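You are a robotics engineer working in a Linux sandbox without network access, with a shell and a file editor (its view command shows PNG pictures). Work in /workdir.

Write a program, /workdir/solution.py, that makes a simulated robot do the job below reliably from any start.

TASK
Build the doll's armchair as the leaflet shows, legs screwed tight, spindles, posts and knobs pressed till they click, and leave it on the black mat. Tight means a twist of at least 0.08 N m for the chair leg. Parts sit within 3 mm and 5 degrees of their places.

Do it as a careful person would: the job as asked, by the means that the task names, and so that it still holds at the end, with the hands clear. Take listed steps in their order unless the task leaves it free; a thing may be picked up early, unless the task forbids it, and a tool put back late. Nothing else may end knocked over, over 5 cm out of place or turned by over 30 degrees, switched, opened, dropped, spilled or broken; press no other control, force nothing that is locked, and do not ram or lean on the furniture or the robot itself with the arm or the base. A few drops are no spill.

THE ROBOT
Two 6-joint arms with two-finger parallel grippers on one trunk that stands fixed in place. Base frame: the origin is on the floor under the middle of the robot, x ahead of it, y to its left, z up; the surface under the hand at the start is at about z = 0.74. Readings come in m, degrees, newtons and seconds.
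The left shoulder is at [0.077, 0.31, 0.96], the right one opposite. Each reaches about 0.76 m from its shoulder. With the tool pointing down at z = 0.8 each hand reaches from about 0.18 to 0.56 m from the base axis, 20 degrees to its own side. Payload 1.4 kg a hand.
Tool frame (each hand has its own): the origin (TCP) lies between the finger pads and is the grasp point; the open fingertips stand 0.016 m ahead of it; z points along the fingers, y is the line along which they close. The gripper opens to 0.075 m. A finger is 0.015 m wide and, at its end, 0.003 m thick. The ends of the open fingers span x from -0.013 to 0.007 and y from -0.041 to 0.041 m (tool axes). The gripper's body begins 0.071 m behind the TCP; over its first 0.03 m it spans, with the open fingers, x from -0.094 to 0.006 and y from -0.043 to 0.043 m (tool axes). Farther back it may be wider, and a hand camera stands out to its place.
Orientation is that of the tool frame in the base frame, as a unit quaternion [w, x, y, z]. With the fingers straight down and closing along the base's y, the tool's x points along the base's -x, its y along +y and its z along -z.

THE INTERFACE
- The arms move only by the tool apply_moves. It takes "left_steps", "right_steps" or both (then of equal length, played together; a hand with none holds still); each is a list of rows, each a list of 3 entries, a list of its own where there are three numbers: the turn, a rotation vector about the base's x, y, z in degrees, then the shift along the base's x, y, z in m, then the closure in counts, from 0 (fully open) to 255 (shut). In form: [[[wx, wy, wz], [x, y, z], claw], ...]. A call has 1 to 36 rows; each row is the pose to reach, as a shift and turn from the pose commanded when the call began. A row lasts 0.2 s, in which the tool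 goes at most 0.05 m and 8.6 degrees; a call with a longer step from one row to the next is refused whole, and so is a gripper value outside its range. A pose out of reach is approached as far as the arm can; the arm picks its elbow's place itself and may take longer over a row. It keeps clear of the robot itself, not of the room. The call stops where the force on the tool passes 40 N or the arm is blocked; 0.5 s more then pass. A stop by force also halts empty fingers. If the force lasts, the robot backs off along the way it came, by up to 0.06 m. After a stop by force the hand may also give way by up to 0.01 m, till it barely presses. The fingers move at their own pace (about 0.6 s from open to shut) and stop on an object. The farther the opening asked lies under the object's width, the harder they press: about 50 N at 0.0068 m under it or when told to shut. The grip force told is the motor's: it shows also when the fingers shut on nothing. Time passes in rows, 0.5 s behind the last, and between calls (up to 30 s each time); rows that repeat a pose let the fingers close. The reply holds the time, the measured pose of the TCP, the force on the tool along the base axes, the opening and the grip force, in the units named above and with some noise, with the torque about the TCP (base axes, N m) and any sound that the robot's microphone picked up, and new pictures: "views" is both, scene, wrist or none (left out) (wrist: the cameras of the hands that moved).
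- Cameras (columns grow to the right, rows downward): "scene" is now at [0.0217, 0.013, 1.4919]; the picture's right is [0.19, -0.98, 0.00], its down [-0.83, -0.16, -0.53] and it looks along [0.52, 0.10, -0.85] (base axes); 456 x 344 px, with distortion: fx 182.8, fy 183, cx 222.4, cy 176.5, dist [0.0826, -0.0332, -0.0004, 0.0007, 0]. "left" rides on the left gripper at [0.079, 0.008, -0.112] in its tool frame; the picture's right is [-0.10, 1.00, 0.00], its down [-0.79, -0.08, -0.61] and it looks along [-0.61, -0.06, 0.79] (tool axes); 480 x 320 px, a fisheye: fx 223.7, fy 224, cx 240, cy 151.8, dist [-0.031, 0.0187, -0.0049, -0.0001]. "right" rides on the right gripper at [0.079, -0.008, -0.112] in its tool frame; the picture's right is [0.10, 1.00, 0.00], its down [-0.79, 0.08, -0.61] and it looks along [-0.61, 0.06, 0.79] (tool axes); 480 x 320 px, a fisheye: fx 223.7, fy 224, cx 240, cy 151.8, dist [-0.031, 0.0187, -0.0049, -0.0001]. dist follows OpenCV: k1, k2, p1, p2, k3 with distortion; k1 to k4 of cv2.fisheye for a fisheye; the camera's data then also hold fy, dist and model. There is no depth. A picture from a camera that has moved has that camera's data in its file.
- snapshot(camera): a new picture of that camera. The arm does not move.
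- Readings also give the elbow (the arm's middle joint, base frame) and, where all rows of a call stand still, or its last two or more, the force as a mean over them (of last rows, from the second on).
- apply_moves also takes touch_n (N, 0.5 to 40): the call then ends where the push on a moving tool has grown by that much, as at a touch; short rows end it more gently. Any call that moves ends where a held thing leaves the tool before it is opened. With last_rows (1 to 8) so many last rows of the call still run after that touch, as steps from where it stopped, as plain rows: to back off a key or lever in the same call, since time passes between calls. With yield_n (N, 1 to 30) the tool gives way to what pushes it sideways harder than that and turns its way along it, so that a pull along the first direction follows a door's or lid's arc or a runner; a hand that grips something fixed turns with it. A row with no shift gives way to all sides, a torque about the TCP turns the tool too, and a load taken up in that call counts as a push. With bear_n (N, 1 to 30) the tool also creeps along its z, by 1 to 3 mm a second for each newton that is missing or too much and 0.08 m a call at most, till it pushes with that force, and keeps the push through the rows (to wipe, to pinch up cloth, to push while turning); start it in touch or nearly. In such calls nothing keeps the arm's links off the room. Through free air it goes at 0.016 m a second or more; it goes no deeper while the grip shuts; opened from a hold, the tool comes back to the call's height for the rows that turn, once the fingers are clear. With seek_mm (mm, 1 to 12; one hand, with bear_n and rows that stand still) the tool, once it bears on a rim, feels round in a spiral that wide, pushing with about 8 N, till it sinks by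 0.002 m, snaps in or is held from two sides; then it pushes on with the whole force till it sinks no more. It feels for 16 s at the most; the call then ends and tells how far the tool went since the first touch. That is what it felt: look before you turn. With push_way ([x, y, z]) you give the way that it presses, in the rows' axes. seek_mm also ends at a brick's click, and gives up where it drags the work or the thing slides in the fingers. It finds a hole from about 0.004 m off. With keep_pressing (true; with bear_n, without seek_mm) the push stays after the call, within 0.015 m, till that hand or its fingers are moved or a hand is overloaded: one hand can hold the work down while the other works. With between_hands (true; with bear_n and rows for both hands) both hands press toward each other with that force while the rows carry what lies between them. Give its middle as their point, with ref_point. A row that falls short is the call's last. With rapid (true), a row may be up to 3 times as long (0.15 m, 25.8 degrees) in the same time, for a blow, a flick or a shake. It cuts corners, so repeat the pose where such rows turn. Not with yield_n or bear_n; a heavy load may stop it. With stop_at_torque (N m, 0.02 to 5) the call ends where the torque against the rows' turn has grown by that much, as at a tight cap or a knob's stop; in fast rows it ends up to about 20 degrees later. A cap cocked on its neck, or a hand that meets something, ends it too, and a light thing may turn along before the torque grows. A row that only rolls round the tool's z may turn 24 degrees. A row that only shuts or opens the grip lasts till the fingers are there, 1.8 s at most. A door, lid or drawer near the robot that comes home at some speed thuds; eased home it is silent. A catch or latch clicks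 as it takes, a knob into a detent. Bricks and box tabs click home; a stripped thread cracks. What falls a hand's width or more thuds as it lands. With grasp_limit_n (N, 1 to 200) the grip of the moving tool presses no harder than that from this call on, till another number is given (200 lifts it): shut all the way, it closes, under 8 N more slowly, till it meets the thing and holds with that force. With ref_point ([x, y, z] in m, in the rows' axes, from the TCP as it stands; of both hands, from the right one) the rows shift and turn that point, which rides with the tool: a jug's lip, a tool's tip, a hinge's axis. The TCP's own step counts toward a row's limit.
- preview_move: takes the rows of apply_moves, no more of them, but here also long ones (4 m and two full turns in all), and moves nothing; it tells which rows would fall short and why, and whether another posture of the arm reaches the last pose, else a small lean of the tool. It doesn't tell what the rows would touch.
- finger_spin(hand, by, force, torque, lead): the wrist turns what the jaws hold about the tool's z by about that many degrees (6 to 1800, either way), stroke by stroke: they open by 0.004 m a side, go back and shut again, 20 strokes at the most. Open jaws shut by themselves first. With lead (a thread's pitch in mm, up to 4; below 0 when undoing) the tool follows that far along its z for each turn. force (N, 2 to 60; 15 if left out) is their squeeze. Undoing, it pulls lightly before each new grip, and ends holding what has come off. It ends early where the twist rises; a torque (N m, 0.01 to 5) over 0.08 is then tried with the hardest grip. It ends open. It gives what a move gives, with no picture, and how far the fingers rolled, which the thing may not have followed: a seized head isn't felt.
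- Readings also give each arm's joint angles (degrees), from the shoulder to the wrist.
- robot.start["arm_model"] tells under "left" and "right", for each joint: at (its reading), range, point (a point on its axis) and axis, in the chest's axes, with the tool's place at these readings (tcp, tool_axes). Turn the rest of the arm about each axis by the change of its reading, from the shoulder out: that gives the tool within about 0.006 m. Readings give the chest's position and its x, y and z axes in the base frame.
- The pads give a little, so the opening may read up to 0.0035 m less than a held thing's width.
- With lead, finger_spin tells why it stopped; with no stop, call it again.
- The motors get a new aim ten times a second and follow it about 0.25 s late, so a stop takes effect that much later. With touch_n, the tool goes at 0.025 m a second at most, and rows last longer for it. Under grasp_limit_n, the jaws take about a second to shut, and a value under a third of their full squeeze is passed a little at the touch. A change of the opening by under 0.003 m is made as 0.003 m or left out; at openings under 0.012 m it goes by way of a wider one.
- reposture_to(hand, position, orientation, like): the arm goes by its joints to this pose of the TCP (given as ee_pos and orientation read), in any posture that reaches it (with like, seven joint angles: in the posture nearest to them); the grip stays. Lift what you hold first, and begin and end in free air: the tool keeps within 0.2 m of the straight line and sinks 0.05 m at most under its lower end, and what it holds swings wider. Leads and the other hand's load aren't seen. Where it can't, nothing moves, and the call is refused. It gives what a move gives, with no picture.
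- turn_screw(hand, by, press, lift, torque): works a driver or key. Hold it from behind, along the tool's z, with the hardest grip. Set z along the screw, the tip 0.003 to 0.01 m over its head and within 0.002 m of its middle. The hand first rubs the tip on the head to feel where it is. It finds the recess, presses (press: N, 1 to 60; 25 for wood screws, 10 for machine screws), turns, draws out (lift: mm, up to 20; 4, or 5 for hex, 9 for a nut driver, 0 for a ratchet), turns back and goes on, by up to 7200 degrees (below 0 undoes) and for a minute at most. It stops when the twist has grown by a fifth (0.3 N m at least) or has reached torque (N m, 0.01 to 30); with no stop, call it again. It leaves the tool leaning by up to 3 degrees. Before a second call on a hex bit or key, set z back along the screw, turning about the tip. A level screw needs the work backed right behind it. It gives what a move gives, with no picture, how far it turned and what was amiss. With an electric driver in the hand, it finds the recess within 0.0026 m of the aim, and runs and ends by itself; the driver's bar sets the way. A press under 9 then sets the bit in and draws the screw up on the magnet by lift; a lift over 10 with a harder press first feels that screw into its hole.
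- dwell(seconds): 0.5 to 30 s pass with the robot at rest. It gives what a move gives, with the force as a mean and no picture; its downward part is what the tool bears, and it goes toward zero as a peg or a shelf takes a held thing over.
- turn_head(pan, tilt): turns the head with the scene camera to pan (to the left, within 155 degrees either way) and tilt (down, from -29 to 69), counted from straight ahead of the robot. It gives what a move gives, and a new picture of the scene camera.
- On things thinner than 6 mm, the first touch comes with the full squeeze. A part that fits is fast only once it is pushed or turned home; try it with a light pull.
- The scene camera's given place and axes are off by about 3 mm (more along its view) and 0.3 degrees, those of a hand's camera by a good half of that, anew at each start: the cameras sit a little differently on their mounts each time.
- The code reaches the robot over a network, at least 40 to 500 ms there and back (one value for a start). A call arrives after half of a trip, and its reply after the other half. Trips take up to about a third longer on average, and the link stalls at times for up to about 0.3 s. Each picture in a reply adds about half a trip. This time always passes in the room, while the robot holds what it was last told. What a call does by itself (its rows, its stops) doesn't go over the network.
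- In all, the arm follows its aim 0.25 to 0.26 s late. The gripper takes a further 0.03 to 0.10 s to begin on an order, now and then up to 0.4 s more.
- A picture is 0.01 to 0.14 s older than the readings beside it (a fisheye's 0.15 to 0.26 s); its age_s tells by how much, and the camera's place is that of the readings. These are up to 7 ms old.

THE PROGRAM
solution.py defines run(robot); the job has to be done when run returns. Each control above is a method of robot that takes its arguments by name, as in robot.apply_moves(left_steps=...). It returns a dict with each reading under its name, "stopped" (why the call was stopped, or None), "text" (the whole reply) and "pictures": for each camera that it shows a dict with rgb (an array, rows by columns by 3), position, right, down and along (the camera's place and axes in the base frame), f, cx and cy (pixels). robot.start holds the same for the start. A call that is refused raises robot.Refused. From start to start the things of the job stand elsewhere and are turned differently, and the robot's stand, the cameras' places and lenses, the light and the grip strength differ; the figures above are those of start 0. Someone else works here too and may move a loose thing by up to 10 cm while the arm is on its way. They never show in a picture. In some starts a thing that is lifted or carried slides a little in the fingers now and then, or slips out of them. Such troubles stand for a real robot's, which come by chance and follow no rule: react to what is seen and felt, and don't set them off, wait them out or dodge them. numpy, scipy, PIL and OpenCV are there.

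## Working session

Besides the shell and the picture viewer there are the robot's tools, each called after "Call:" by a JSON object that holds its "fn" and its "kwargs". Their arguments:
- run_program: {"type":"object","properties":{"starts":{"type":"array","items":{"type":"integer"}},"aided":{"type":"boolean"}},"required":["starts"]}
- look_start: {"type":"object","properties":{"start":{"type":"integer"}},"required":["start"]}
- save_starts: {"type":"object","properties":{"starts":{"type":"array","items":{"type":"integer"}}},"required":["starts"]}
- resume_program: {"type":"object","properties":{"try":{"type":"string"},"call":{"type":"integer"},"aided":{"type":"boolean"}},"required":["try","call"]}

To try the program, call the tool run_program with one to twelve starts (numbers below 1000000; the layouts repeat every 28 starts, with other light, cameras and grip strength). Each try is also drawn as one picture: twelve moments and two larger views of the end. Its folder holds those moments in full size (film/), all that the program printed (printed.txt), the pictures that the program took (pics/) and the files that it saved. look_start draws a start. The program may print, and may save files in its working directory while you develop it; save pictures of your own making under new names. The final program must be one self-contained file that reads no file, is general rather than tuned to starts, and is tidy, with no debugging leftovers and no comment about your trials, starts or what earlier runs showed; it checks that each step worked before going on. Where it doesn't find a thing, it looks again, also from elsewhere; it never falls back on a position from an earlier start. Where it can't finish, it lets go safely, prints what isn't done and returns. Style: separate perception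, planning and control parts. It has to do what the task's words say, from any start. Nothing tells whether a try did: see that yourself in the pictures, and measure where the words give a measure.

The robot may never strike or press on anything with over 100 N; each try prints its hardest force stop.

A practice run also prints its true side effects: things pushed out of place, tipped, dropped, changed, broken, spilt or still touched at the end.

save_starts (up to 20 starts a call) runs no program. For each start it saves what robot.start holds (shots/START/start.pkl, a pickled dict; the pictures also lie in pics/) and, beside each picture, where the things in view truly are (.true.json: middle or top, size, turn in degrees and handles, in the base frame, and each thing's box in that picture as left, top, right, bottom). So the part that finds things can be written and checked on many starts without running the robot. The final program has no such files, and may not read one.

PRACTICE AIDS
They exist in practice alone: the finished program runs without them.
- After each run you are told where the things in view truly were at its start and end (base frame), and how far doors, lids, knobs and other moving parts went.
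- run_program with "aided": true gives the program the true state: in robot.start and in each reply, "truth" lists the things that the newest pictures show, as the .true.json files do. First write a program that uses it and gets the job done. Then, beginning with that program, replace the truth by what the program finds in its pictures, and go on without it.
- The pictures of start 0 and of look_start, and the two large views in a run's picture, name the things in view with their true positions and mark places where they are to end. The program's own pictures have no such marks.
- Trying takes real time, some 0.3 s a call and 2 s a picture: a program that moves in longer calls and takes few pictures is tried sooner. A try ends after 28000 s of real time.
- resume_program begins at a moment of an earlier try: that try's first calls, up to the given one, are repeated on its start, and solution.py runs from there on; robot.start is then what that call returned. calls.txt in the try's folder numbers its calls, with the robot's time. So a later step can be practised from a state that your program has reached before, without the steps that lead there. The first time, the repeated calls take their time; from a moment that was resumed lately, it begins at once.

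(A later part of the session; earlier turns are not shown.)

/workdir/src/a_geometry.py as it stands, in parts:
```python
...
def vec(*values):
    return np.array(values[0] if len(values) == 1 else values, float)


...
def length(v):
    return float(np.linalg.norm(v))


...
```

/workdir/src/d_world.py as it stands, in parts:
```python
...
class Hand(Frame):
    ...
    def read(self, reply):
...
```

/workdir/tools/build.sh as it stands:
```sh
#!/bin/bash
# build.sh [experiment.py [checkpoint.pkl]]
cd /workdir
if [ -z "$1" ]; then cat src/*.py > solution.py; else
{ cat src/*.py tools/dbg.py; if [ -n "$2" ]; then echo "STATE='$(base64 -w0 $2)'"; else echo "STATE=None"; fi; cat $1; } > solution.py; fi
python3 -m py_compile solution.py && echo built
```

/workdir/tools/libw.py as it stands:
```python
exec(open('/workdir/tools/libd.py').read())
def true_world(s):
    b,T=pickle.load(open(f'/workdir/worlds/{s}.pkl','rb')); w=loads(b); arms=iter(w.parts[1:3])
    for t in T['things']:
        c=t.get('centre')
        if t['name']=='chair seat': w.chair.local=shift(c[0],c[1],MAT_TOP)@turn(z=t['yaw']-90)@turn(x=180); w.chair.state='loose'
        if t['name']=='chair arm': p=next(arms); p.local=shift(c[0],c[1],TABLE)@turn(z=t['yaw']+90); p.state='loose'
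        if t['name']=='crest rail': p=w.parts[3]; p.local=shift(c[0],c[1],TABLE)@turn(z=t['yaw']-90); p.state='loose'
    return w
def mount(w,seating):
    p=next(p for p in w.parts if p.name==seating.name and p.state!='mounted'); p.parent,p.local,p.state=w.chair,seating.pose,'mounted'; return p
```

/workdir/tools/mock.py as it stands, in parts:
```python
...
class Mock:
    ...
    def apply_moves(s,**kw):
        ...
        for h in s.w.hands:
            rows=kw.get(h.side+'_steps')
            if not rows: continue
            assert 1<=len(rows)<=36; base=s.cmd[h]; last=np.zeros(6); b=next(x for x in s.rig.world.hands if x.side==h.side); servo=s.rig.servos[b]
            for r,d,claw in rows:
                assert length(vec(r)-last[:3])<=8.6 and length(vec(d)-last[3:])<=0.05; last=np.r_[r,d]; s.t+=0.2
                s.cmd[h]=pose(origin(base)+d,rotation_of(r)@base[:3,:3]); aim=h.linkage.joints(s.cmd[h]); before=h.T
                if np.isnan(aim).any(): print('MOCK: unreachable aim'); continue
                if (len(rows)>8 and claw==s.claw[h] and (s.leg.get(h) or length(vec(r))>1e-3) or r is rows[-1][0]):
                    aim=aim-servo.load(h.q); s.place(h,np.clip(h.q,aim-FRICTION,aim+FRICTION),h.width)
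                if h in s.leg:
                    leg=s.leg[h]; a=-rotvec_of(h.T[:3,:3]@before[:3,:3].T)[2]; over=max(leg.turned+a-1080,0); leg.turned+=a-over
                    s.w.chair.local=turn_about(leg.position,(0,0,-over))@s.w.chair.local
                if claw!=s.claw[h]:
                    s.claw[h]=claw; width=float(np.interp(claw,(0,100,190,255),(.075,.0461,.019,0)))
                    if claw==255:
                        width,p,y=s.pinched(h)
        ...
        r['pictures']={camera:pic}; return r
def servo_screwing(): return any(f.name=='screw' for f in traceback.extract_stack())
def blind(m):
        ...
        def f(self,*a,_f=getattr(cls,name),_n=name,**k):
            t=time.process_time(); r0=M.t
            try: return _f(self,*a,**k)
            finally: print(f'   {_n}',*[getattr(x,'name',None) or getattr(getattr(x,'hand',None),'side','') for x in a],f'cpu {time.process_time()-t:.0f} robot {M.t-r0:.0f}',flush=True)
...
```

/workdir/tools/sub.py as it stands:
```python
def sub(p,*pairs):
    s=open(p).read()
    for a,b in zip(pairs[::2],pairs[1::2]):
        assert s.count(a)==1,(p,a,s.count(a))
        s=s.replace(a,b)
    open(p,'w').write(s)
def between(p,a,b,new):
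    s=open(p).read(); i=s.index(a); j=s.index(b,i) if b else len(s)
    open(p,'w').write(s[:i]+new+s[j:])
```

```bash
cd /workdir; cat src/h3_fitting.py; sed -n 1,40p tools/mock.py; sed -n 125,170p tools/mock.py
```

```text
# ======================================================================================
# Control: fitting parts, screwing legs and turning the chair over.
# ======================================================================================

DOWN = vec(0, 0, -1)
STROKE_OPENING = 0.040
THREAD_PITCH = 0.001
THREAD_LENGTH = 0.003
SURELY_FREE = 1020
CHAIR_WEIGHT = 3.3
CLICKING = ("spindle", "tall post", "short post", "knob")
PUSHES = (4, 8, 12, 16, 20, 24, 28, 32, 36, 40, 44)
HARDEST_PUSH = 33


class Fitter(Skills):
    def tool_for(self, part, home, height):
        """The pose of the tool with which a held part is so high above its home, which is given in the chair's axes."""
        return self.chair.T @ home @ shift(z=height) @ inverse(part.local)

    def height_of(self, part, home):
        return carry(inverse(self.chair.T @ home) @ part.T, part.pins)[:, 2].max()

    def home_of(self, part, seating):
        """The pose of a part when it is home. It keeps the way that it faces as far as its symmetry allows."""
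        facing, step = heading((inverse(self.chair.T @ seating.pose) @ part.T)[:3, 0]), SYMMETRY[part.name]
        return seating.pose @ turn(z=step * round(facing / step) if step else facing)

    def watch(self, part):
        """Bring a held part and the chair up to date."""
        self.look(self.eyes(part.parent, part.position), part, self.chair)

    def present(self, part, move, seating):
        """Hold a part just above the place where it meets the chair, in sight of the other hand's camera."""
        hand, home, mouth = move.hand, inverse(self.chair.T) @ move.target.pose, seating.mouths[0]
        tools = [self.tool_for(part, home, height) for height in (mouth + 0.02, mouth / 2, 0)]
        self.make_way(hand, tools)
        self.travel(hand, tools[0])
        self.post_watcher(hand, origin(move.target.pose @ shift(z=seating.mouths[:2].mean())), tools)
        part.doubt = widen(part.doubt, 3 * part.drift())
        self.watch(part)
        if leeway(hand.joints_for(np.array([self.tool_for(part, home, height) for height in (mouth, 0)]))).min() < 1:
            raise Stuck(f"the {part.name} cannot be fitted in this grip")
        self.rig.clicked, part.pressed = False, 0
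        self.glide(hand, self.tool_for(part, home, mouth + 0.02), self.tool_for(part, home, mouth + 0.005))

    def scrub(self, part, home, mouth):
        """Rub a part round in a widening spiral on the rim that it has landed on, pressing lightly."""
        hand, twist = part.parent, 1.2 * (len(part.pins) > 1)
        spiral = [turn(z=angle) @ shift(0.0006 + angle / 600000) @ turn(z=twist * math.sin(angle / 130) - angle)
                  for angle in range(0, 1081, 45)]
        self.rig.exert(hand, 2.5 * DOWN, part.position, later=True)
        self.glide(hand, *[self.tool_for(part, home @ offset, mouth - 0.002) for offset in spiral],
                   self.tool_for(part, home, mouth - 0.005), step=0.002, free=False)
        self.rig.exert(hand, later=True)

    def engage(self, part, home, mouth):
        """Lower a part past a height at which it may catch. If it lands on the rim, scrub; if that fails, lift it and aim anew."""
        hand = part.parent
        for _ in range(5):
            if self.height_of(part, home) > mouth + 0.008:
                self.glide(hand, self.tool_for(part, home, mouth + 0.005), step=0.006, free=False)
            self.watch(part)
            if self.height_of(part, home) > mouth:
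                self.rig.settle(hand, self.tool_for(part, home, mouth + 0.003), carry(part.local, part.pins), within=0.0007, tries=4)
            self.glide(hand, self.tool_for(part, home, mouth - 0.007), step=0.003, free=False)
            if self.height_of(part, home) > mouth - 0.003:
                self.scrub(part, home, mouth)
            if self.height_of(part, home) < mouth - 0.003:
                return
            self.glide(hand, self.tool_for(part, home, mouth + 0.004), step=0.004, free=False)
            part.doubt = widen(part.doubt, 2 * part.drift())
        raise Stuck(f"the {part.name} does not find its place")

    def press(self, part, home):
        """Push harder and harder, until the part has clicked or, if it is one that does not click, is down."""
        hand, clicks, stopped = part.parent, part.name in CLICKING, None
        pushes = PUSHES if clicks else PUSHES[:2]
        self.make_way(hand, [self.rig.aim_for(hand, force * DOWN, part.middle) for force in pushes[1:8:3]])
        for force in pushes:
            if stopped or length(hand.force) > HARDEST_PUSH or (self.rig.clicked if clicks else self.height_of(part, home) < 0.0007):
                break
            stopped = self.rig.exert(hand, force * DOWN, part.middle, rows=6 if force < 10 else 12)
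        part.pressed += length(hand.force) > 0.8 * HARDEST_PUSH
        self.check(hand, self.rig.exert(hand, rows=6))
        part.done = clicks and self.rig.clicked

    def insert(self, part, seating):
        """Take a held part down to its home from wherever it is on the way there, and let go of it."""
        hand, home = part.parent, self.home_of(part, seating)
        for mouth in seating.mouths:
            if self.height_of(part, home) > mouth - 0.003:
                self.engage(part, home, mouth)
        self.glide(hand, self.tool_for(part, home, 0.001 if part.name == "leg" else -0.001), step=0.004, free=False)
        if part.name != "leg":
            self.press(part, home)
        if part.name in CLICKING and not part.done:
            part.doubt = widen(part.doubt, 3 * part.drift())
            self.watch(part)
            if self.height_of(part, home) > seating.mouths[0] - 0.003:
                raise Stuck(f"the {part.name} is not in its hole")
        self.release(part, FINGER_GAP if part.name == "leg" else RELEASE_GAP, self.chair)
        part.local = home
        self.withdraw(hand)
        if part.name != "leg" and not part.done:
            self.verify(part, home, hand)

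    def verify(self, part, home, hand):
        """Make sure by sight that a part is home which has not clicked: it has no click, or it has twice taken the hardest push."""
        part.doubt = spread(tilt=2, yaw=1, xy=0.0007, z=0.003)
        self.look(self.eyes(hand, part.position), part, self.chair)
        distance, angle = gap(part.local, home)
        if part.name in CLICKING and part.pressed < 2 or distance > 0.002 or angle > 3:
            raise Stuck(f"the {part.name} is not home")
        part.local, part.done = home, True

    def screw(self, leg, seating):
        """Turn a leg stroke by stroke, until it is so tight that it drags the seat round while it is pressed down."""
        def follow_thread():
            leg.local = seating.pose @ shift(z=max(THREAD_LENGTH - THREAD_PITCH * leg.turned / 360, 0))

        def tools(*angles):
            follow_thread()
            return [pose(leg.position, facing) @ turn(z=first - angle) @ grip.pose for angle in angles]

        def arc(start, end, free=False):
            self.glide(hand, *tools(*np.linspace(start, end, int(abs(end - start) / 10) + 2)[1:]), step=0.022, free=free)

        def drags_seat(angle):
            """Go on with a stroke in small steps. Gives the angle reached, and whether the seat has come along."""
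            self.look([hand.side], self.chair)
            before = heading(self.chair.T[:3, 0])
            while angle < span - 6:
                step = min(12, span - angle)
                arc(angle, angle + step)
                angle, leg.turned = angle + step, leg.turned + step
                self.chair.local = turn_about(leg.position, DOWN * step / 3) @ self.chair.local
                self.chair.doubt = widen(self.chair.doubt, seen_from(inverse(leg.local), spread(yaw=5)))
                self.look([hand.side], self.chair)
                if wrap(before - heading(self.chair.T[:3, 0])) > 4:
                    return angle, True
            return angle, False

        follow_thread()
        (hand, grip, first, span), facing = plan_strokes(self.world, leg), leg.T[:3, :3]
        self.make_way(hand, tools(*np.linspace(0, span, 5)))
        self.rig.set_opening(hand, STROKE_OPENING, later=True)
        entry = Space(self.world, hand, STROKE_OPENING).withdrawal(*tools(span / 2))
        if entry is None:
            raise Stuck("no way to a leg")
        entry = inverse(*tools(span / 2)) @ entry
        self.travel(hand, tools(span / 2)[0] @ entry)
        self.look([hand.side], leg, self.chair)
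        self.glide(hand, tools(span / 2)[0] @ entry, *tools(*np.linspace(span / 2, 0, 10)), step=0.014)
        while leg.turned < 2 * SURELY_FREE:
            self.look([hand.side], self.chair)
            self.rig.settle(hand, *tools(0), within=0.0012, tries=3)
            angle = min(span, max(SURELY_FREE - leg.turned, 0))
            leg.turned += angle
            self.rig.set_opening(hand, 0.0, later=True)
            self.rig.exert(hand, DOWN * (2 if angle == span else 5), leg.position, later=True)
            arc(0, angle)
            self.check_grip(hand, grip, leg)
            if angle < span:
                angle, leg.done = drags_seat(angle)
            self.rig.exert(hand, later=True)
            self.rig.set_opening(hand, STROKE_OPENING, later=not leg.done)
            if leg.done:
                return self.withdraw(hand)
            arc(angle, 0, free=True)
        raise Stuck("a leg does not get tight")

    def tumble(self, turnover, landing):
        """Take the chair, carry it along a path with its weight borne, and land it."""
        hand, grip, path = turnover.hand, turnover.grip, turnover.path

        def bear(*poses, step=0.012):
            tools = np.array(poses) @ inverse(self.chair.local)
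            if leeway(hand.rough_joints(tools)).min() < 1:
                tools = np.array(poses) @ grip.pose
            self.glide(hand, *tools, step=step, free=False)

        self.make_way(hand, path[::3] @ grip.pose)
        self.take(hand, grip, self.chair)
        self.rig.exert(hand, -CHAIR_WEIGHT * DOWN, carry(self.chair.T, CHAIR_MIDDLE), rows=4, later=True)
        for poses in ([shift(z=HOVER) @ self.chair.T], path[1:5], path[5:9], [*path[9:-1], shift(z=HOVER) @ landing]):
            bear(*poses)
            self.chair.doubt = widen(self.chair.doubt, 2 * self.chair.drift())
            self.world.track(self.rig.pictures(hand.side, "scene"), [self.chair])
        bear(shift(z=-0.002) @ landing, step=0.004)
        self.rig.exert(hand, rows=3)

    def lay_down(self, turnover):
        """Lay the chair on its side. It lands first right under the leg that is held, so that nothing twists that leg loose."""
        hand, end = turnover.hand, turnover.path[-1]
        held, axis = origin(end @ turnover.grip.pose), end[:3, 2]
        self.tumble(turnover, turn_about(held, 1.5 * axis * np.sign(np.cross(axis, origin(end) - held)[2])) @ end)
        self.leave(self.chair, end)
        self.withdraw(hand)
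        self.chair.doubt = self.chair.doubt_on_bench(tilt=2, yaw=3, xy=0.004, z=0.001)
        self.look([hand.side, "scene"], self.chair)

    def stand_up(self, turnover):
        """Stand the chair on two feet, and let it down on the others with the lower finger."""
        hand, end, side = turnover.hand, turnover.path[-1], lying_side(self.chair)
        self.tumble(turnover, end)
        self.leave(self.chair, end, (FORK_OPENING - turnover.grip.width) / 2)
        self.chair.local, way = lowering(self.chair.T, hand.T, side, turnover.tipped)
        if turnover.tipped:
            self.glide(hand, *way, step=0.006, free=False)
        self.chair.doubt = self.chair.doubt_on_bench(tilt=0.3, yaw=3, xy=0.005, z=0.001)
        self.withdraw(hand)
        self.look([hand.side, "scene"], self.chair)
"""Kinematic stand-in for the simulator: checks logic and planning only.  usage: mock.py start [vision] [fault=kind@n,...]"""
exec(open('/workdir/tools/libw.py').read())
import copy, traceback
ALL=LEG_SEATINGS+sum(UPPER_SEATINGS,[])
class Mock:
    class Refused(Exception): pass
    def __init__(s,n,vision,faults=()):
        s.vision,s.faults,s.t,s.n,s.pics=vision,dict(faults),0.,0,0; s.rng=np.random.default_rng(n)
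        s.start=pickle.load(open(f'/workdir/shots/{n%28}/start.pkl','rb')); w=s.w=true_world(n%28); s.takes=0; s.worst={}
        spots=[c for c in pickle.load(open('/workdir/worlds/knobs.pkl','rb'))[n%28][:2] if c[1]-w.station.position[1]>0.11 or c[0]-w.station.position[0]<-0.13]
        for p in w.parts[4:6]:
            if spots: c=spots.pop(0); p.local=shift(c[0],c[1],TABLE)@turn(z=s.rng.uniform(0,360))@RESTS['knob'][0]; p.state='loose'
            else: s.scatter(p,w.station.position+(0,.25,0),0.22)
        if 'rackknob' in sys.argv:
            k=w.parts[5]; k.local=w.station.T@shift(0.136+s.rng.uniform(0.0115,0.014),s.rng.uniform(0.15,0.36))@turn(z=s.rng.uniform(0,360))@RESTS['knob'][0]; print('MOCK: knob at',k.middle.round(3),round(heading(k.T[:3,2])))
        s.cmd={h:h.linkage.tool(h.q) for h in w.hands}; s.claw={h:0 for h in w.hands}; s.leg={}; s.rig=None
        for h in w.hands: s.place(h,h.q,0.075)
        s.carried={}
    def scatter(s,p,near,within):
        w=s.w
        while True:
            c=near+s.rng.uniform(-within,within,3)
            if not w.on_bench(c,p.shapes[0].radius) or not 0.22<c[0]<0.56 or abs(c[1])>0.4: continue
            T=shift(c[0],c[1],w.floor_at(c))@turn(z=s.rng.uniform(0,360))@RESTS[p.name][0]
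            if clearance(carry_probes(T[None],p.probes),[t for t in w.surroundings() if t not in (p,w.mat,w.bench,w.border)],0.05)[0]>0.025 and w.floor_at(c)==TABLE: break
        p.parent,p.local,p.state=None,T,'loose'
    def place(s,h,q,width):
        h.q,h.width=q,width; h.local=h.linkage.tool(q); h.things=h.body(h,q,width)
    def reply(s,text=''):
        r=dict(stopped=None,text=text,time_s=s.t,pictures={})
        for h in s.w.hands:
            r.update({h.side+'_ee_pos':origin(h.T),h.side+'_orientation':np.roll(Rotation.from_matrix(h.T[:3,:3]).as_quat(),1),h.side+'_gripper_width':h.width,h.side+'_wrist_force':[0,0,0],h.side+'_ft_torque':[0,0,0]})
        return r
    def pinched(s,h):
        g=np.array([(x,y,z) for x in (-.005,0,.004) for z in (0,.006,.012) for y in np.arange(-h.width/2,h.width/2,0.0005)]); best=(0,None,0)
        for p in s.w.parts:
            if p.state=='unseen' or length(p.position-h.position)>0.25: continue
            y=g[p.clearance(carry(h.T,g))<0,1]
            if len(y)>2 and np.ptp(y)>best[0]: best=(np.ptp(y)+0.0002,p,(y.max()+y.min())/2)
        return best
            if isinstance(p.shapes[0],Turning): T=T@turn(z=heading((inverse(T)@p.T)[:3,0]))
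            p.local=T if p.parent is None else inverse(p.parent.T)@T
        return missing
    def candidates(w,p,view,near=None,within=1.):
        known=[x for x in w.parts if x is not p and x.name==p.name and x.state!='unseen']
        return [t.T for t in m.w.parts if t.name==p.name and t.state=='loose' and (t.name!='knob' or view.bares(t.middle[None],[x for x in w.scene(view) if x.name!='knob'])[0]) and all(length(t.middle-k.middle)>0.012 for k in known) and (near is None or length(t.middle-near)<within)]
    def identify(w,p,view,guesses): p.parent,p.local,p.state=None,guesses[0],'loose'; p.doubt=p.drift(); return .9
    def survey(w,pic): w.head=m.w.head; w.station.local=m.w.station.local; w.leaflet.local=m.w.leaflet.local; return True
    World.track,World.candidates,World.identify,World.survey=track,candidates,identify,survey
    World.calibrate=lambda *a:None; World.is_gone=lambda *a:False
    World.choose_pose=lambda w,p,*a: setattr(p,'local',inverse(p.parent.T)@twin(w,p).T)
def trace(cls,*names):
    for name in names:
        def f(self,*a,_f=getattr(cls,name),_n=name,**k):
            t=time.process_time(); r0=M.t
            try: return _f(self,*a,**k)
            finally: print(f'   {_n}',*[getattr(x,'name',None) or getattr(getattr(x,'hand',None),'side','') for x in a],f'cpu {time.process_time()-t:.0f} robot {M.t-r0:.0f}',flush=True)
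        setattr(cls,name,f)
if __name__=='__main__':
    n=int(sys.argv[1]); faults=[(int(x.split('@')[1]),x.split('@')[0]) for x in sys.argv[2:] if '@' in x]
    M=Mock(n,'vision' in sys.argv,faults)
    if not M.vision: blind(M)
    _init=Rig.__init__
    def init(self,*a): _init(self,*a); M.rig=self
    Rig.__init__=init
    if 'fast' in sys.argv:
        def screw(self,leg,seating):
            t=min((p for p in M.w.parts if p.name=='leg'),key=lambda p:length(p.position-leg.position)); plan_strokes(self.world,leg); leg.local=seating.pose; leg.done=True
            M.w.chair.local=turn_about(t.position,(0,0,-M.rng.uniform(6,16)))@M.w.chair.local; self.world.track({},[self.chair]) or 0; self.chair.local=M.w.chair.T
        Fitter.screw=screw
    if 'trace' in sys.argv: trace(Job,'mount','get_ready'); trace(Fitter,'lay_down','stand_up','put_down'); trace(Finder,'search'); trace(Job,'turn_upright','clear_ground')
    if 'dump' in sys.argv:
        _c=Job.clear_away
        def c(self): open(f'/tmp/mock{n}.pkl','wb').write(dumps(self.world)); _c(self)
        Job.clear_away=c
    if 'exp' in sys.argv:
        os.makedirs('/tmp/expdir',exist_ok=True); os.chdir('/tmp/expdir'); exec(open('/workdir/tools/dbg.py').read()); STATE=None; exec(open('/workdir/exp.py').read())
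    run(M); print(f'start {n}: robot {M.t:.0f}s calls {M.n} pics {M.pics} cpu {time.process_time():.0f} takes {M.takes}', 'true mounted',sum(p.state=='mounted' for p in M.w.parts),'yaw %.0f'%heading(M.w.chair.T[:3,0]),(M.w.chair.position-M.w.station.position)[:2].round(3))
```

```bash
cd /workdir; cat src/h1_skills.py src/i_job.py; cat tools/mockall.sh; cat exp.py
```

```text
# ======================================================================================
# Control: looking, travelling, taking hold and setting down.
# ======================================================================================

EMPTY_WIDTH = 0.003
SURE = 0.5


class Lost(Stuck):
    """A part is not where it should be."""

    def __init__(self, part):
        super().__init__(f"the {part.name} is not where it should be")
        self.part = part


def parking(hand):
    return tool_pose((0.22, 0.47 * hand.linkage.sign, 1.03), 30 * hand.linkage.sign, 30)


class Skills:
    def __init__(self, rig):
        self.rig, self.world, self.chair = rig, rig.world, rig.world.chair

    def look(self, cameras, *parts, least=FOUND):
        for part in self.world.track(self.rig.pictures(*cameras), parts, least):
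            raise Lost(part)

    def eyes(self, hand, point):
        """A hand's camera, and the other's if that sees the point."""
        return [eye.side for eye in self.world.hands if eye is hand or eye.sees(point)]

    @staticmethod
    def check(hand, stopped):
        if hand.held and hand.width < EMPTY_WIDTH:
            raise Lost(hand.held)
        if stopped:
            raise Stuck(f"the {hand.side} hand was stopped: {stopped}")

    def glide(self, hand, *poses, step=0.008, free=True):
        self.check(hand, self.rig.glide(hand, *poses, step=step, free=free))

    def travel(self, hand, T):
        """Take a hand to a pose by a free way. If there is none, the other hand is parked first."""
        other = self.world.other(hand)
        try:
            self.check(hand, self.rig.travel(hand, T))
        except NoWay:
            if other.held:
                raise
            self.check(other, self.rig.travel(other, parking(other)))
            self.check(hand, self.rig.travel(hand, T))

    def park(self, hand):
        if gap(hand.T, parking(hand))[0] > 0.03:
            self.travel(hand, parking(hand))

    def make_way(self, hand, tools):
        """Park the other hand if it is near where this one is to go."""
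        other = self.world.other(hand)
        space = Space(self.world, other)
        space.obstacles, space.floor = [thing for T in tools for thing in hand.body_at(T, FULL_OPENING)], []
        if space.clearance(other.q[None])[0] < 0.02:
            self.park(other)

    def post_watcher(self, hand, point, tools):
        """Bring the other hand's camera to where it sees a point from across this hand's line of sight, if there is such a place."""
        other = self.world.other(hand)
        bodies = [thing for T in tools for thing in hand.body_at(T, hand.width + 2 * RELEASE_GAP)]
        T = viewpoint(self.world, other, point, bodies + hand.things, across=point - hand.camera.position, part=hand.held)
        if T is not None:
            with contextlib.suppress(NoWay):
                self.travel(other, T)

    def take(self, hand, grip, part, gap=FINGER_GAP):
        """Bring the open fingers round a part, correcting the way by what the hand's camera sees, and shut them."""
        def tool(distance):
            return part.T @ grip.pose @ shift(z=-distance)

        self.make_way(hand, stations(tool(0), LIFT))
        if hand.width > grip.width + 2 * gap + 0.004:
            self.rig.set_opening(hand, grip.width + 2 * gap)
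        self.travel(hand, tool(BACK_OFF))
        self.rig.set_opening(hand, grip.width + 2 * gap)
        self.look([hand.side], part)
        self.glide(hand, tool(0.6 * BACK_OFF))
        self.look([hand.side], part, least=SURE if part.state == "loose" else FOUND)
        if gap < FINGER_GAP:
            self.rig.settle(hand, tool(0.6 * BACK_OFF), within=0.001, tries=3)
        self.glide(hand, tool(0.6 * BACK_OFF), tool(0))
        self.rig.settle(hand, tool(0), within=0.0015, slack=0.0015, tries=3)
        self.rig.set_opening(hand, 0.0)
        self.check_grip(hand, grip, part)
        part.taken_from, part.grip = part.T, grip
        part.attach(hand)
        part.local = shift(y=-carry(part.local, origin(grip.pose))[1]) @ part.local
        part.state, hand.held = "held", part
        part.doubt = 2 * part.drift() if grip.square else part.doubt_on_bench(tilt=3, yaw=15, xy=0.004, z=0.001)

    @staticmethod
    def check_grip(hand, grip, part):
        if not (-0.005 if grip.square else -0.55 * grip.width) < hand.width - grip.width < 0.003 + 0.003 * (not grip.square):
            raise Lost(part)

    def take_as_planned(self, part, move):
        part.local = part.local @ inverse(part.T) @ move.source.pose
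        self.take(move.hand, move.grip, part, move.source.gap)

    def pick_up(self, part, move):
        self.take_as_planned(part, move)
        self.glide(move.hand, shift(z=LIFT) @ move.hand.T, free=False)

    def release(self, part, gap, parent=None):
        """Open the fingers. The part stays where it is: on the bench, or on the chair."""
        hand = part.parent
        part.attach(parent)
        part.state, hand.held = "mounted" if parent else "loose", None
        part.doubt = 2 * part.drift()
        self.rig.set_opening(hand, hand.width + 2 * gap + 0.002)

    def withdraw(self, hand):
        T = Space(self.world, hand).withdrawal(hand.T)
        if T is not None:
            self.glide(hand, T, free=False)

    def leave(self, part, place, gap=FINGER_GAP):
        """Let go of a part that has landed, and take it to lie as it does at a place close by."""
        self.release(part, gap)
        part.local = shift(*(part.middle - carry(place, part.shapes[0].centre))[:2]) @ place

    def put_down(self, part, place):
        hand = part.parent
        self.make_way(hand, stations(place @ inverse(part.local), LIFT))
        self.travel(hand, shift(z=LIFT) @ place @ inverse(part.local))
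        self.world.track(self.rig.pictures(hand.side), [part] * part.grip.square)
        self.rig.settle(hand, shift(z=LIFT) @ place @ inverse(part.local), within=0.002, tries=3)
        self.glide(hand, shift(z=0.005) @ place @ inverse(part.local))
        self.glide(hand, shift(z=-0.001) @ place @ inverse(part.local), step=0.004, free=False)
        self.leave(part, place)
        self.withdraw(hand)


# ======================================================================================
# The job.
# ======================================================================================

ATTEMPTS = 6


class Job:
    def __init__(self, rig):
        self.rig, self.world, self.chair = rig, rig.world, rig.world.chair
        self.finder, self.fitter = Finder(rig), Fitter(rig)

    def persist(self, step, *arguments):
        """Do a step. After any trouble, sort things out and go on with it."""
        trouble = None
        for hand in self.world.hands:
            hand.shunned = []
        for part in self.world.parts:
            part.elusive = False
        for _ in range(ATTEMPTS):
            try:
                if trouble:
                    self.recover(trouble)
                return step(*arguments)
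            except (Stuck, np.linalg.LinAlgError) as error:
                print("Trouble:", error)
                trouble = error
        raise Stuck(str(trouble))

    def recover(self, trouble):
        """Get the empty hands clear, and find again what has gone astray."""
        lost = [trouble.part] if isinstance(trouble, Lost) else []
        for hand in self.world.hands:
            hand.shunned.append(hand.q)
            self.rig.exert(hand)
            if hand.held is self.chair or hand.held and hand.width < EMPTY_WIDTH:
                lost.append(hand.held)
                self.let_go(hand)
            elif not hand.held and self.rig.servos[hand].claw == claw_for(0):
                self.rig.set_opening(hand, max(hand.width + 2 * FINGER_GAP, 0.03))
        places = {part: part.middle for part in lost}
        if self.chair in lost:
            self.finder.spot_chair()
        for hand in self.world.hands:
            if not hand.held and Space(self.world, hand).clearance(hand.q[None])[0] < ROUTE_MARGIN:
                self.fitter.withdraw(hand)
        for part, place in places.items():
            self.finder.find_again(part)
            part.elusive = length(part.middle - place) < 0.004

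    def let_go(self, hand):
        """Open a hand where what it holds cannot fall: on the chair, on the mat, or where it was taken from."""
        part = hand.held
        if any(part is self.world.occupant(seating) for seating in LEG_SEATINGS + sum(UPPER_SEATINGS, [])):
            self.fitter.release(part, RELEASE_GAP, self.chair)
        elif hand.width < EMPTY_WIDTH:
            self.fitter.release(part, 2 * FINGER_GAP)
        elif part is self.chair:
            landed = hovering(self.world, pose(rotation=part.T[:3, :3]), carry(part.T, CHAIR_MIDDLE))
            with contextlib.suppress(Stuck):
                self.fitter.glide(hand, landed @ inverse(part.local), step=0.004, free=False)
            self.fitter.release(part, 2 * FINGER_GAP)
        else:
            self.fitter.put_down(part, part.taken_from)

    def site(self, seating):
        return Site(self.chair.T @ seating.pose, seating.mouths[0] + 0.02, RELEASE_GAP)

    def choose(self, name):
        """The part of a kind to take next."""
        spares = [part for part in self.world.parts if part.name == name and part.state != "mounted"]
        return min(spares, key=lambda part: (("held", "loose", "racked", "unseen").index(part.state),
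                                             abs(part.position[1] - self.chair.position[1])))

    def set_down(self, part, place):
        self.fitter.put_down(part, place)
        self.finder.find_again(part)

    def bring(self, part, seating):
        """Get a part into a hand that can fit it, by way of the bench if that needs a new grip."""
        if part.state == "unseen":
            self.finder.find(part)
        for _ in range(8):
            move = plan_carry(self.world, part, self.site(seating))
            if part.state != "held":
                self.fitter.pick_up(part, move)
            elif move.last:
                return move
            else:
                self.set_down(part, move.target.pose)
        raise Stuck(f"no good grip on the {part.name}")

    def mount(self, seating):
        """Fit a part to a place on the chair. If one is on its way there already, go on with that."""
        part = self.world.occupant(seating)
        if part is None:
            part = self.choose(seating.name)
            self.fitter.present(part, self.bring(part, seating), seating)
        elif part.state == "mounted" and part.name != "leg" and not part.done:
            self.fitter.take_as_planned(part, plan_carry(self.world, part, self.site(seating)))
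        if part.state == "held":
            self.fitter.insert(part, seating)
        if part.name == "leg" and not part.done:
            self.fitter.screw(part, seating)

    def open_places(self, seatings):
        return [seating for seating in seatings if not getattr(self.world.occupant(seating), "done", False)]

    def mount_all(self, seatings):
        """Fill some places of one kind, working towards the side that the parts come from."""
        while places := self.open_places(seatings):
            foot = self.world.hand_for(places[0].name).linkage.foot
            self.persist(self.mount, max(places, key=lambda seating: length(origin(self.chair.T @ seating.pose) - foot)))

    def clear_ground(self):
        """Move the loose parts that the chair would hem in."""
        for part in sorted(self.world.parts[1:], key=lambda part: part.state != "held"):
            if part.state == "loose" and (move := plan_clearing(self.world, part)):
                self.fitter.pick_up(part, move)
            if part.state == "held":
                move = plan_clearing(self.world, part)
                self.set_down(part, move.target.pose if move else part.taken_from)

    def turn_upright(self):
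        for _ in range(4):
            if self.chair.T[2, 2] > 0.9:
                return
            goals = stances(self.world)
            if self.chair.T[2, 2] < -0.9:
                self.fitter.lay_down(plan_laying(self.world, goals))
            elif turnover := plan_standing(self.world, landings(self.world, goals, lying_side(self.chair)), 900):
                self.fitter.stand_up(turnover)
            else:
                break
        raise Stuck("the chair cannot be stood up")

    def get_ready(self):
        self.finder.survey()
        self.persist(self.finder.find_again, self.chair)
        self.try_to(self.finder.find_loose_parts)

    def try_to(self, step, *arguments):
        """Do a step that only makes the later ones easier."""
        try:
            self.persist(step, *arguments)
        except Stuck:
            self.clear_away()

    def assemble(self):
        self.try_to(self.clear_ground)
        self.mount_all(LEG_SEATINGS)
        self.try_to(self.finder.find_loose_parts, True)
        self.try_to(self.clear_ground)
        self.persist(self.turn_upright)
        for seatings in UPPER_SEATINGS:
            self.mount_all(seatings)
        self.clear_away()
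        self.persist(self.fitter.look, ["scene"], self.chair)

    def clear_away(self):
        """Let go of everything and park the hands."""
        for hand in self.world.hands:
            with contextlib.suppress(Stuck):
                self.rig.exert(hand)
                if hand.held:
                    self.let_go(hand)
            with contextlib.suppress(Stuck):
                if self.rig.servos[hand].claw == claw_for(0) and not hand.held:
                    self.rig.set_opening(hand, hand.width + 2 * FINGER_GAP)
                if Space(self.world, hand).clearance(hand.q[None])[0] < ROUTE_MARGIN:
                    self.fitter.withdraw(hand)
                self.fitter.park(hand)

    def left_undone(self):
        undone = [f"{len(places)} x {places[0].name}" for seatings in [LEG_SEATINGS] + UPPER_SEATINGS
                  if (places := self.open_places(seatings))]
        return undone + ["standing the chair on the mat"] * (not self.world.stands_on_mat())


def run(robot):
    job = Job(Rig(robot, World(robot.start)))
    try:
        job.get_ready()
        job.assemble()
    except Stuck as trouble:
        print("Giving up:", trouble)
    finally:
        job.clear_away()
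    undone = job.left_undone()
    print("Not done: " + ", ".join(undone) if undone else "The chair is built and stands on the mat.")
#!/bin/bash
# mockall.sh "starts" extra args
cd /workdir; export OMP_NUM_THREADS=1 OPENBLAS_NUM_THREADS=1; S=$1; shift
echo $S | tr ' ' '\n' | xargs -P2 -I{} sh -c "timeout 1500 python3 tools/mock.py {} trace dump $* > /tmp/m{}.txt 2>&1"
for s in $S; do grep -v "^   [a-z]" /tmp/m$s.txt | sed 's/ at call.*//; s/ -[0-9.]*$//' | grep -v "^The chair is built" | cut -c1-150 | uniq -c | tail -8; done
def note(*a): say('##', *a)
def wrap_method(cls, name, before=None, after=None):
    f = getattr(cls, name)
    def g(self, *a, **k):
        if before: before(self, *a, **k)
        r = f(self, *a, **k)
        if after: after(self, r, *a, **k)
        return r
    setattr(cls, name, g)
def where(p): return f"{p.name} {p.state} {p.middle.round(3)} x{heading(p.T[:3,0]):.0f} z{p.T[:3,2].round(2)}"
def rel(s, part, home):
    R = inverse(s.chair.T @ home) @ part.T
    return f"{part.name} pins {mm(carry(R, part.pins)).tolist()} tilt {rotvec_of(R[:3,:3]).round(1)} F {part.parent.force.round(1) if part.state=='held' else ''} click {s.rig.clicked}"
CUR = {}
def after_glide(s, r, hand, *poses, **k):
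    status(s, hand, poses[-1])
    if CUR and hand.held is CUR['part']: say('  rel', rel(CUR['s'], CUR['part'], CUR['home']))
def after_exert(s, r, hand, force=None, *a, later=False, **k):
    if CUR and hand.held is CUR['part'] and not later: note('  push', None if force is None else -force[2], rel(CUR['s'], CUR['part'], CUR['home']), r or '')
wrap_method(Rig, 'glide', after=after_glide)
wrap_method(Rig, 'exert', after=after_exert)
wrap_method(Rig, 'settle', after=lambda s, r, hand, T, *a, **k: say('  settle', r, rel(CUR['s'], CUR['part'], CUR['home']) if CUR and hand.held is CUR['part'] else mm(origin(hand.T) - origin(T))))
wrap_method(Fitter, 'insert', before=lambda s, part, x: CUR.update(s=s, part=part, home=s.home_of(part, x)), after=lambda *a: CUR.clear())
wrap_method(Fitter, 'engage', after=lambda s, r, part, home, mouth: note(' engaged', mm(mouth), rel(s, part, home)))
wrap_method(Fitter, 'scrub', before=lambda s, part, home, mouth: note('  landed', mm(mouth), rel(s, part, home)), after=lambda s, r, part, home, mouth: note('  scrubbed', rel(s, part, home)))
wrap_method(Fitter, 'screw', after=lambda s, r, leg, x: note(' screwed', leg.turned, where(s.chair)))
wrap_method(Skills, 'take', after=lambda s, r, hand, grip, part, *a: note(' took', hand.side, '' if grip.square else 'askew', where(part), 'lean %.0f' % angle_between(hand.T[:3, 2], DOWN), 'w', mm(hand.width)))
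wrap_method(Skills, 'put_down', after=lambda s, r, part, place: note(' put down', where(part)))
wrap_method(Finder, 'inspect', after=lambda s, r, part, guess: note(' inspect', carry(guess, part.shapes[0].centre).round(3), r, where(part) if r else part.name))
wrap_method(Job, 'recover', before=lambda s, t: (note('TROUBLE', t, ' < '.join(f.name for f in traceback.extract_tb(t.__traceback__)[::-1] if f.name != 'g')), CUR.clear()))
wrap_method(Job, 'mount', after=lambda s, r, x: checkpoint(s, '## mounted ' + x.name))
for _n in ('lay_down', 'stand_up'):
    wrap_method(Fitter, _n, before=lambda s, t, _n=_n: note(_n, t.hand.side, 'tipped', t.tipped, 'to', tw(t.path[-1])), after=lambda s, r, t: (note(' chair', tw(s.chair.T)), checkpoint(JOB[0], 'turned')))
def after_identify(w, r, part, view, guesses):
    say('identify', '%.2f' % r, where(part)); os.makedirs('look', exist_ok=True)
    cv2.imwrite(f"look/{DBG['n']:04d}_{part.name}.jpg", overlay(Outline(view, w.assembly(part), w.scene(view))))
wrap_method(World, 'identify', after=after_identify)
JOB = []
def run(robot):
    DBG['robot'] = robot
    job = None
    try:
        if robot.start['time_s'] > 0:
            DBG['n'], old = loads(base64.b64decode(STATE))
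            job = revive(old); JOB.append(job)
        else:
            job = Job(Rig(robot, World(robot.start))); JOB.append(job)
            job.get_ready(); checkpoint(job, '## ready')
        body(job)
    except Exception:
        note('FAILED', traceback.format_exc())
    try:
        job.clear_away(); note('undone', job.left_undone())
    except Exception:
        note('FAILED', traceback.format_exc())
    pickle.dump(DBG['log'], open('log.pkl', 'wb')); note('END cpu %.0f' % time.process_time())
def revive(old): return Job(old.rig)
class TooLong(Exception): pass
_c2 = Rig.call
def call2(self, control, **kw):
    if DBG['t'] > LIMIT[0]: LIMIT[0] = 1e9; raise TooLong()
    return _c2(self, control, **kw)
Rig.call = call2; LIMIT = [3300]
def body(job):
    try: job.assemble()
    except Stuck as t: note('GIVING UP', t); CUR.clear()
```

```bash
cd /workdir; python3 - <<'E'
exec(open('tools/sub.py').read())
sub('tools/mock.py',"(s.leg.get(h) or length(vec(r))>1e-3) or r is","(s.leg.get(h) or length(vec(r))>1e-3 and not pressing()) or r is")
sub('tools/mock.py',"def servo_screwing():","def pressing(): return any(f.name=='press' for f in traceback.extract_stack())\ndef servo_screwing():")
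E
time tools/mockall.sh "18 8" fast
```

```text
      1 start 18: robot 1172s calls 554 pics 167 cpu 145 takes 21 true mounted 16 yaw -75 [-0.011 -0.001]
      1 start 8: robot 1108s calls 527 pics 161 cpu 113 takes 19 true mounted 16 yaw -75 [-0.001 -0.011]
real	2m26.759s
user	4m6.859s
sys	0m10.499s
```

```bash
cd /workdir; tools/build.sh exp.py; wc solution.py; python3 -c "import ast;ast.parse(open('solution.py').read())"; cp -r src bak/src_run17; (nohup tools/mockall.sh "$(seq -s ' ' 0 27)" fast > /tmp/mockall.txt 2>&1 &)
```

```text
built
  2888  17445 147952 solution.py
```

Call:
{"fn": "run_program", "kwargs": {"starts": [31,35,36,37,38,46,47,51,53,29,33,42]}}

```text
start 31: the program ran to its end; ended at 2469 s after 965 calls; force stops 0; side effects: none; picture: runs/017_start31/film.png
truly, at the start (base frame, m): black mat top [0.43, -0.012, 0.742], turned -90.0 degrees; chair seat middle [0.42, -0.006, 0.757], turned 94.0 degrees; chair arm middle [0.388, 0.298, 0.747], turned 114.0 degrees; chair arm middle [0.351, 0.179, 0.747], turned 131.0 degrees; crest rail middle [0.358, -0.37, 0.753], turned -111.0 degrees; chair leg middle [0.54, 0.327, 0.796], turned 90.0 degrees; chair leg middle [0.54, 0.271, 0.796], turned 90.0 degrees; chair leg middle [0.54, 0.215, 0.796], turned 90.0 degrees; chair leg middle [0.54, 0.159, 0.796], turned 90.0 degrees; dark back spindle middle [0.43, -0.202, 0.826], turned -90.0 degrees; dark back spindle middle [0.43, -0.247, 0.826], turned -90.0 degrees; dark back spindle middle [0.43, -0.293, 0.826], turned -90.0 degrees; tall back post middle [0.54, -0.296, 0.84], turned -90.0 degrees; tall back post middle [0.54, -0.345, 0.84], turned -90.0 degrees; short arm post middle [0.54, -0.2, 0.789], turned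 -90.0 degrees; short arm post middle [0.54, -0.248, 0.789], turned -90.0 degrees
truly, at the end (base frame, m): chair seat middle [0.444, -0.003, 0.846], turned -133.0 degrees; chair arm middle [0.403, -0.052, 0.922], turned -133.0 degrees; chair arm middle [0.491, 0.04, 0.922], turned -134.0 degrees; crest rail middle [0.482, -0.039, 1.007], turned -133.0 degrees; chair leg middle [0.36, -0.012, 0.792], turned -133.0 degrees; chair leg middle [0.448, 0.081, 0.792], turned -163.0 degrees; chair leg middle [0.442, -0.09, 0.792], turned -73.0 degrees; dark back spindle middle [0.503, -0.018, 0.926], turned -58.0 degrees; dark back spindle middle [0.482, -0.039, 0.926], turned -28.0 degrees; dark back spindle middle [0.461, -0.061, 0.926], turned -44.0 degrees; tall back post middle [0.526, 0.007, 0.94], turned -29.0 degrees; tall back post middle [0.438, -0.086, 0.94], turned -43.0 degrees; short arm post middle [0.462, 0.068, 0.889], turned -44.0 degrees; short arm post middle [0.374, -0.025, 0.889], turned -44.0 degrees; acorn knob middle [0.526, 0.007, 1.034], turned 64.0 degrees; acorn knob middle [0.438, -0.086, 1.034], turned -148.0 degrees
9.8] [-1.3  1.6  0.2]
[938 2412s w3550] look 0.78/444 0.82/443 | l  r[ 0.04 -0.01  0.  ] t[-0.2  0.   0.1] | r  r[-0.    0.22  0.11] t[0.4 0.7 0.1] | knob 0.78 r[-0.48  0.27  0.  ] t[ 0.4 -0.1  2.7] | seat 0.77 r[-0.02 -0.07 -0.13] t[ 0.4 -0.   0. ]
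Trouble: the knob is not home
[938 2412s w3550] ## TROUBLE the knob is not home verify < insert < mount < persist
[944 2426s w3563] look 0.90/155 | r  r[-0.01  0.23 -0.04] t[-0.9 -0.4  0.8] | knob 0.63 r[-0.1  -0.22  0.  ] t[-0.1  0.1 -0.1]
[945 2429s w3566] right [ 0.4164 -0.1045  1.0574] q [ 23.   4.  92.  45.  18. -13.] lag [ 0.4  0.5  1.6 -2.5  0.2  0.5] F [ 0.6 -0.2  1.7] M [-0.07  0.03  0.  ] w 36.6 miss [ 0.2  1.9 -0.9] [0.5 0.5 0.2]
[946 2429s w3567] look 0.91/153 | r  r[-0.06 -0.04  0.09] t[0.1 0.2 0.9] | knob 0.69 r[0.05 0.05 0.  ] t[0.  0.  0.1]
[947 2432s w3569] right [ 0.4301 -0.0912  1.0361] q [ 24.   8.  92.  40.  16. -12.] lag [ 0.2  0.7  1.3 -2.3 -0.3  0.3] F [-1.8 -1.6  0.1] M [-0.01 -0.01  0.09] w 36.6 miss [-0.5  0.8 -1.9] [ 0.1  0.3 -0.2]
[950 2436s w3573]   settle False [-1.3 -0.9  1.2]
[951 2438s w3576] ##  took right  knob held [ 0.435 -0.087  1.035] x46 z[-0.    0.01  1.  ] lean 45 w 17.8
[952 2440s w3581] right [ 0.4303 -0.0927  1.0374] q [ 24.   7.  93.  40.  16. -13.] lag [-0.3  0.7  1.9 -2.6  1.1  0.5] F [0.7 0.5 4.3] M [-0.06  0.01 -0.04] w 17.8 miss [1.  0.7 2.8] [ 0.  -0.3 -0.1]
[952 2440s w3581]   rel knob pins [[1.3, -0.3, 1.9]] tilt [-0.2 -0.3 -0.1] F [0.7 0.5 4.3] click False
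[953 2442s w3587] ##   push 4.0 knob pins [[1.3, 0.2, 0.2]] tilt [ 0.1 -0.4 -0.2] F [ 1.3 -0.2  9.5] click False 
[954 2444s w3592] ##   push 8.0 knob pins [[0.7, -0.8, -0.7]] tilt [ 0.1 -0.5 -0.3] F [-3.4 -1.6  8.4] click False 
[955 2448s w3600] ##   push 12.0 knob pins [[-0.2, -1.4, -2.3]] tilt [ 0.2 -0.3 -0.4] F [-3.3 -0.7 13. ] click False 
[956 2451s w3608] apply_moves heard: snap
[956 2451s w3608] ##   push 16.0 knob pins [[-0.9, -1.9, -3.8]] tilt [ 0.2  0.1 -0.6] F [-1.7 -1.5 15.6] click True 
[957 2453s w3613] ##   push None knob pins [[1.9, -0.5, -0.6]] tilt [ 0.5 -0.9 -0.3] F [-5.6 -2.  -0.4] click True 
[959 2458s w3618] right [ 0.4039 -0.1177  1.0728] q [ 21.   1.  92.  48.  19. -14.] lag [-0.5 -0.8  0.3 -0.9  0.7 -0.3] F [-0.3  1.1 -2.5] M [ 0.   -0.08 -0.02] w 29.6 miss [-1.1  1.8  2.6] [ 0.1 -0.2  0.5]
[959 2458s w3618] CHECKPOINT ## mounted knob
[963 2465s w3624] look 0.81/736 | seat 0.71 r[-0.01 -0.03  0.57] t[1.2 1.  0.1]
[965 2469s w3627] ## undone []
[965 2469s w3627] ## END cpu 259

start 35: the program ran to its end; ended at 2016 s after 902 calls; force stops 0; side effects: none; picture: runs/017_start35/film.png
truly, at the start (base frame, m): black mat top [0.43, -0.012, 0.742], turned -90.0 degrees; chair seat middle [0.434, -0.001, 0.757], turned 82.0 degrees; chair arm middle [0.308, 0.267, 0.747], turned 84.0 degrees; chair arm middle [0.298, 0.419, 0.747], turned 127.0 degrees; crest rail middle [0.476, -0.278, 0.753], turned 84.0 degrees; chair leg middle [0.54, 0.327, 0.796], turned 90.0 degrees; chair leg middle [0.54, 0.271, 0.796], turned 90.0 degrees; chair leg middle [0.54, 0.215, 0.796], turned 90.0 degrees; chair leg middle [0.54, 0.159, 0.796], turned 90.0 degrees; dark back spindle middle [0.43, -0.202, 0.826], turned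 -90.0 degrees; dark back spindle middle [0.43, -0.247, 0.826], turned -90.0 degrees; dark back spindle middle [0.43, -0.293, 0.826], turned -90.0 degrees; tall back post middle [0.54, -0.296, 0.84], turned -90.0 degrees; tall back post middle [0.54, -0.345, 0.84], turned -90.0 degrees; short arm post middle [0.54, -0.2, 0.789], turned -90.0 degrees; short arm post middle [0.54, -0.248, 0.789], turned -90.0 degrees
truly, at the end (base frame, m): chair seat middle [0.396, 0.009, 0.846], turned -106.0 degrees; chair arm middle [0.382, -0.054, 0.922], turned -106.0 degrees; chair arm middle [0.419, 0.068, 0.922], turned -107.0 degrees; crest rail middle [0.446, -0.006, 1.007], turned 74.0 degrees; chair leg middle [0.325, -0.037, 0.792], turned -106.0 degrees; chair leg middle [0.361, 0.086, 0.792], turned -151.0 degrees; chair leg middle [0.434, -0.069, 0.792], turned -46.0 degrees; chair leg middle [0.471, 0.053, 0.792], turned -65.0 degrees; dark back spindle middle [0.455, 0.022, 0.926], turned -46.0 degrees; dark back spindle middle [0.447, -0.006, 0.926], turned -1.0 degrees; dark back spindle middle [0.438, -0.035, 0.926], turned -20.0 degrees; tall back post middle [0.465, 0.055, 0.94], turned 28.0 degrees; tall back post middle [0.429, -0.068, 0.94], turned -33.0 degrees; short arm post middle [0.381, 0.08, 0.889], turned -31.0 degrees; acorn knob middle [0.434, 0.347, 0.749], turned -4.0 degrees; red finial middle [0.37, 0.595, 0.751], turned -90.0 degrees
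 ##  inspect [ 0.206 -0.465  0.749] False knob
[862 1908s w2801] look 0.96/456 | r  r[ 0.07 -0.12 -0.08] t[ 0.1 -1.  -0.3]
[862 1908s w2801] ##  inspect [ 0.204 -0.286  0.753] False knob
[864 1913s w2806] look 0.98/283 | r  r[ 0.29 -0.07 -0.06] t[ 0.2 -0.8  0. ]
[866 1923s w2819] look 0.96/350 | l  r[-0.23 -0.17  0.03] t[-0.   0.3  0.5]
[869 1933s w2831] look 0.95/414 | r  r[ 0.19 -0.   -0.07] t[ 0.1 -0.3  2.3]
[869 1933s w2831] ##  inspect [ 0.542 -0.172  0.749] False knob
[871 1939s w2837] look 0.98/430 | r  r[-0.1  -0.01  0.04] t[ 0.2 -0.4 -0.1]
[873 1944s w2843] look 0.94/508 | l  r[-0.01 -0.06  0.03] t[-0.2 -1.   0.3]
[875 1948s w2850] look 0.95/396 | l  r[-0.08  0.15  0.04] t[-0.1 -0.2 -0.8]
[875 1948s w2850] identify 0.19 knob loose [0.515 0.155 0.749] x33 z[-0.79 -0.51 -0.34]
[875 1948s w2850] ##  inspect [0.505 0.161 0.749] False knob
[877 1952s w2856] look 0.93/383 | l  r[ 0.07 -0.   -0.09] t[ 0.  -0.4  0.1]
[877 1952s w2856] ##  inspect [0.504 0.182 0.749] False knob
[879 1956s w2860] look 0.94/335 | l  r[-0.06 -0.09 -0.08] t[-0.4  0.3  0.6]
[881 1959s w2864] look 0.99/196 | r  r[ 0.05  0.01 -0.01] t[ 0.6 -0.   0.6]
[884 1966s w2872] look 0.94/310 | l  r[ 0.2  -0.02 -0.15] t[-0.1  1.1  0.8]
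[884 1966s w2872] ##  inspect [0.545 0.125 0.749] False knob
[886 1972s w2879] look 0.99/353 | r  r[-0.05 -0.04 -0.01] t[ 0.5 -0.3  0.6]
[888 1975s w2883] look 0.97/452 | r  r[-0.09 -0.09  0.06] t[0.2 0.7 0.1]
[890 1980s w2890] look 0.96/396 | l  r[-0.18  0.14  0.05] t[ 0.3 -0.1 -0.3]
[890 1980s w2891] identify 0.68 knob loose [0.514 0.144 0.749] x91 z[-0.03  1.    0.  ]
[890 1980s w2891] ##  inspect [0.536 0.123 0.749] True knob loose [0.514 0.144 0.749] x91 z[-0.03  1.    0.  ]
Trouble: no way to bring the knob to its place
[890 1980s w2895] ## TROUBLE no way to bring the knob to its place plan_carry < bring < mount < persist
Trouble: no way to bring the knob to its place
[892 1986s w2903] ## TROUBLE no way to bring the knob to its place plan_carry < bring < mount < persist
Trouble: no way to bring the knob to its place
[894 1991s w2910] ## TROUBLE no way to bring the knob to its place plan_carry < bring < mount < persist
Trouble: no way to bring the knob to its place
[896 1996s w2918] ## TROUBLE no way to bring the knob to its place plan_carry < bring < mount < persist
Trouble: no way to bring the knob to its place
[898 2001s w2925] ## GIVING UP no way to bring the knob to its place
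[902 2016s w2936] ## undone ['2 x knob']
[902 2016s w2937] ## END cpu 164

start 36: the program ran to its end; ended at 2317 s after 999 calls; force stops 0; side effects: none; picture: runs/017_start36/film.png
truly, at the start (base frame, m): black mat top [0.38, 0.088, 0.742], turned -90.0 degrees; chair seat middle [0.4, 0.086, 0.757], turned 82.0 degrees; chair arm middle [0.21, 0.152, 0.747], turned 177.0 degrees; chair arm middle [0.386, 0.41, 0.747], turned -175.0 degrees; crest rail middle [0.365, -0.293, 0.753], turned -12.0 degrees; chair leg middle [0.49, 0.427, 0.796], turned 90.0 degrees; chair leg middle [0.49, 0.371, 0.796], turned 90.0 degrees; chair leg middle [0.49, 0.315, 0.796], turned 90.0 degrees; chair leg middle [0.49, 0.259, 0.796], turned 90.0 degrees; dark back spindle middle [0.38, -0.102, 0.826], turned -90.0 degrees; dark back spindle middle [0.38, -0.147, 0.826], turned -90.0 degrees; dark back spindle middle [0.38, -0.193, 0.826], turned -90.0 degrees; tall back post middle [0.49, -0.196, 0.84], turned -90.0 degrees; tall back post middle [0.49, -0.245, 0.84], turned -90.0 degrees; short arm post middle [0.49, -0.1, 0.789], turned -90.0 degrees; short arm post middle [0.49, -0.148, 0.789], turned -90.0 degrees
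truly, at the end (base frame, m): chair seat middle [0.379, 0.087, 0.846], turned -167.0 degrees; chair arm middle [0.442, 0.097, 0.922], turned -167.0 degrees; chair arm middle [0.318, 0.068, 0.922], turned -167.0 degrees; crest rail middle [0.391, 0.035, 1.007], turned 13.0 degrees; chair leg middle [0.304, 0.126, 0.792], turned 119.0 degrees; chair leg middle [0.33, 0.015, 0.792], turned 125.0 degrees; dark back spindle middle [0.42, 0.042, 0.926], turned -46.0 degrees; dark back spindle middle [0.391, 0.035, 0.926], turned -77.0 degrees; dark back spindle middle [0.362, 0.029, 0.926], turned -92.0 degrees; tall back post middle [0.453, 0.05, 0.94], turned -32.0 degrees; tall back post middle [0.329, 0.021, 0.94], turned -92.0 degrees; short arm post middle [0.433, 0.135, 0.889], turned -125.0 degrees; short arm post middle [0.309, 0.107, 0.889], turned -62.0 degrees; acorn knob middle [0.453, 0.05, 1.034], turned 133.0 degrees; acorn knob middle [0.329, 0.021, 1.034], turned 122.0 degrees; red finial middle [0.32, 0.695, 0.751], turned -90.0 degrees
-2.2  0.8 -7. ] [ 1.4  1.1 -0.1]
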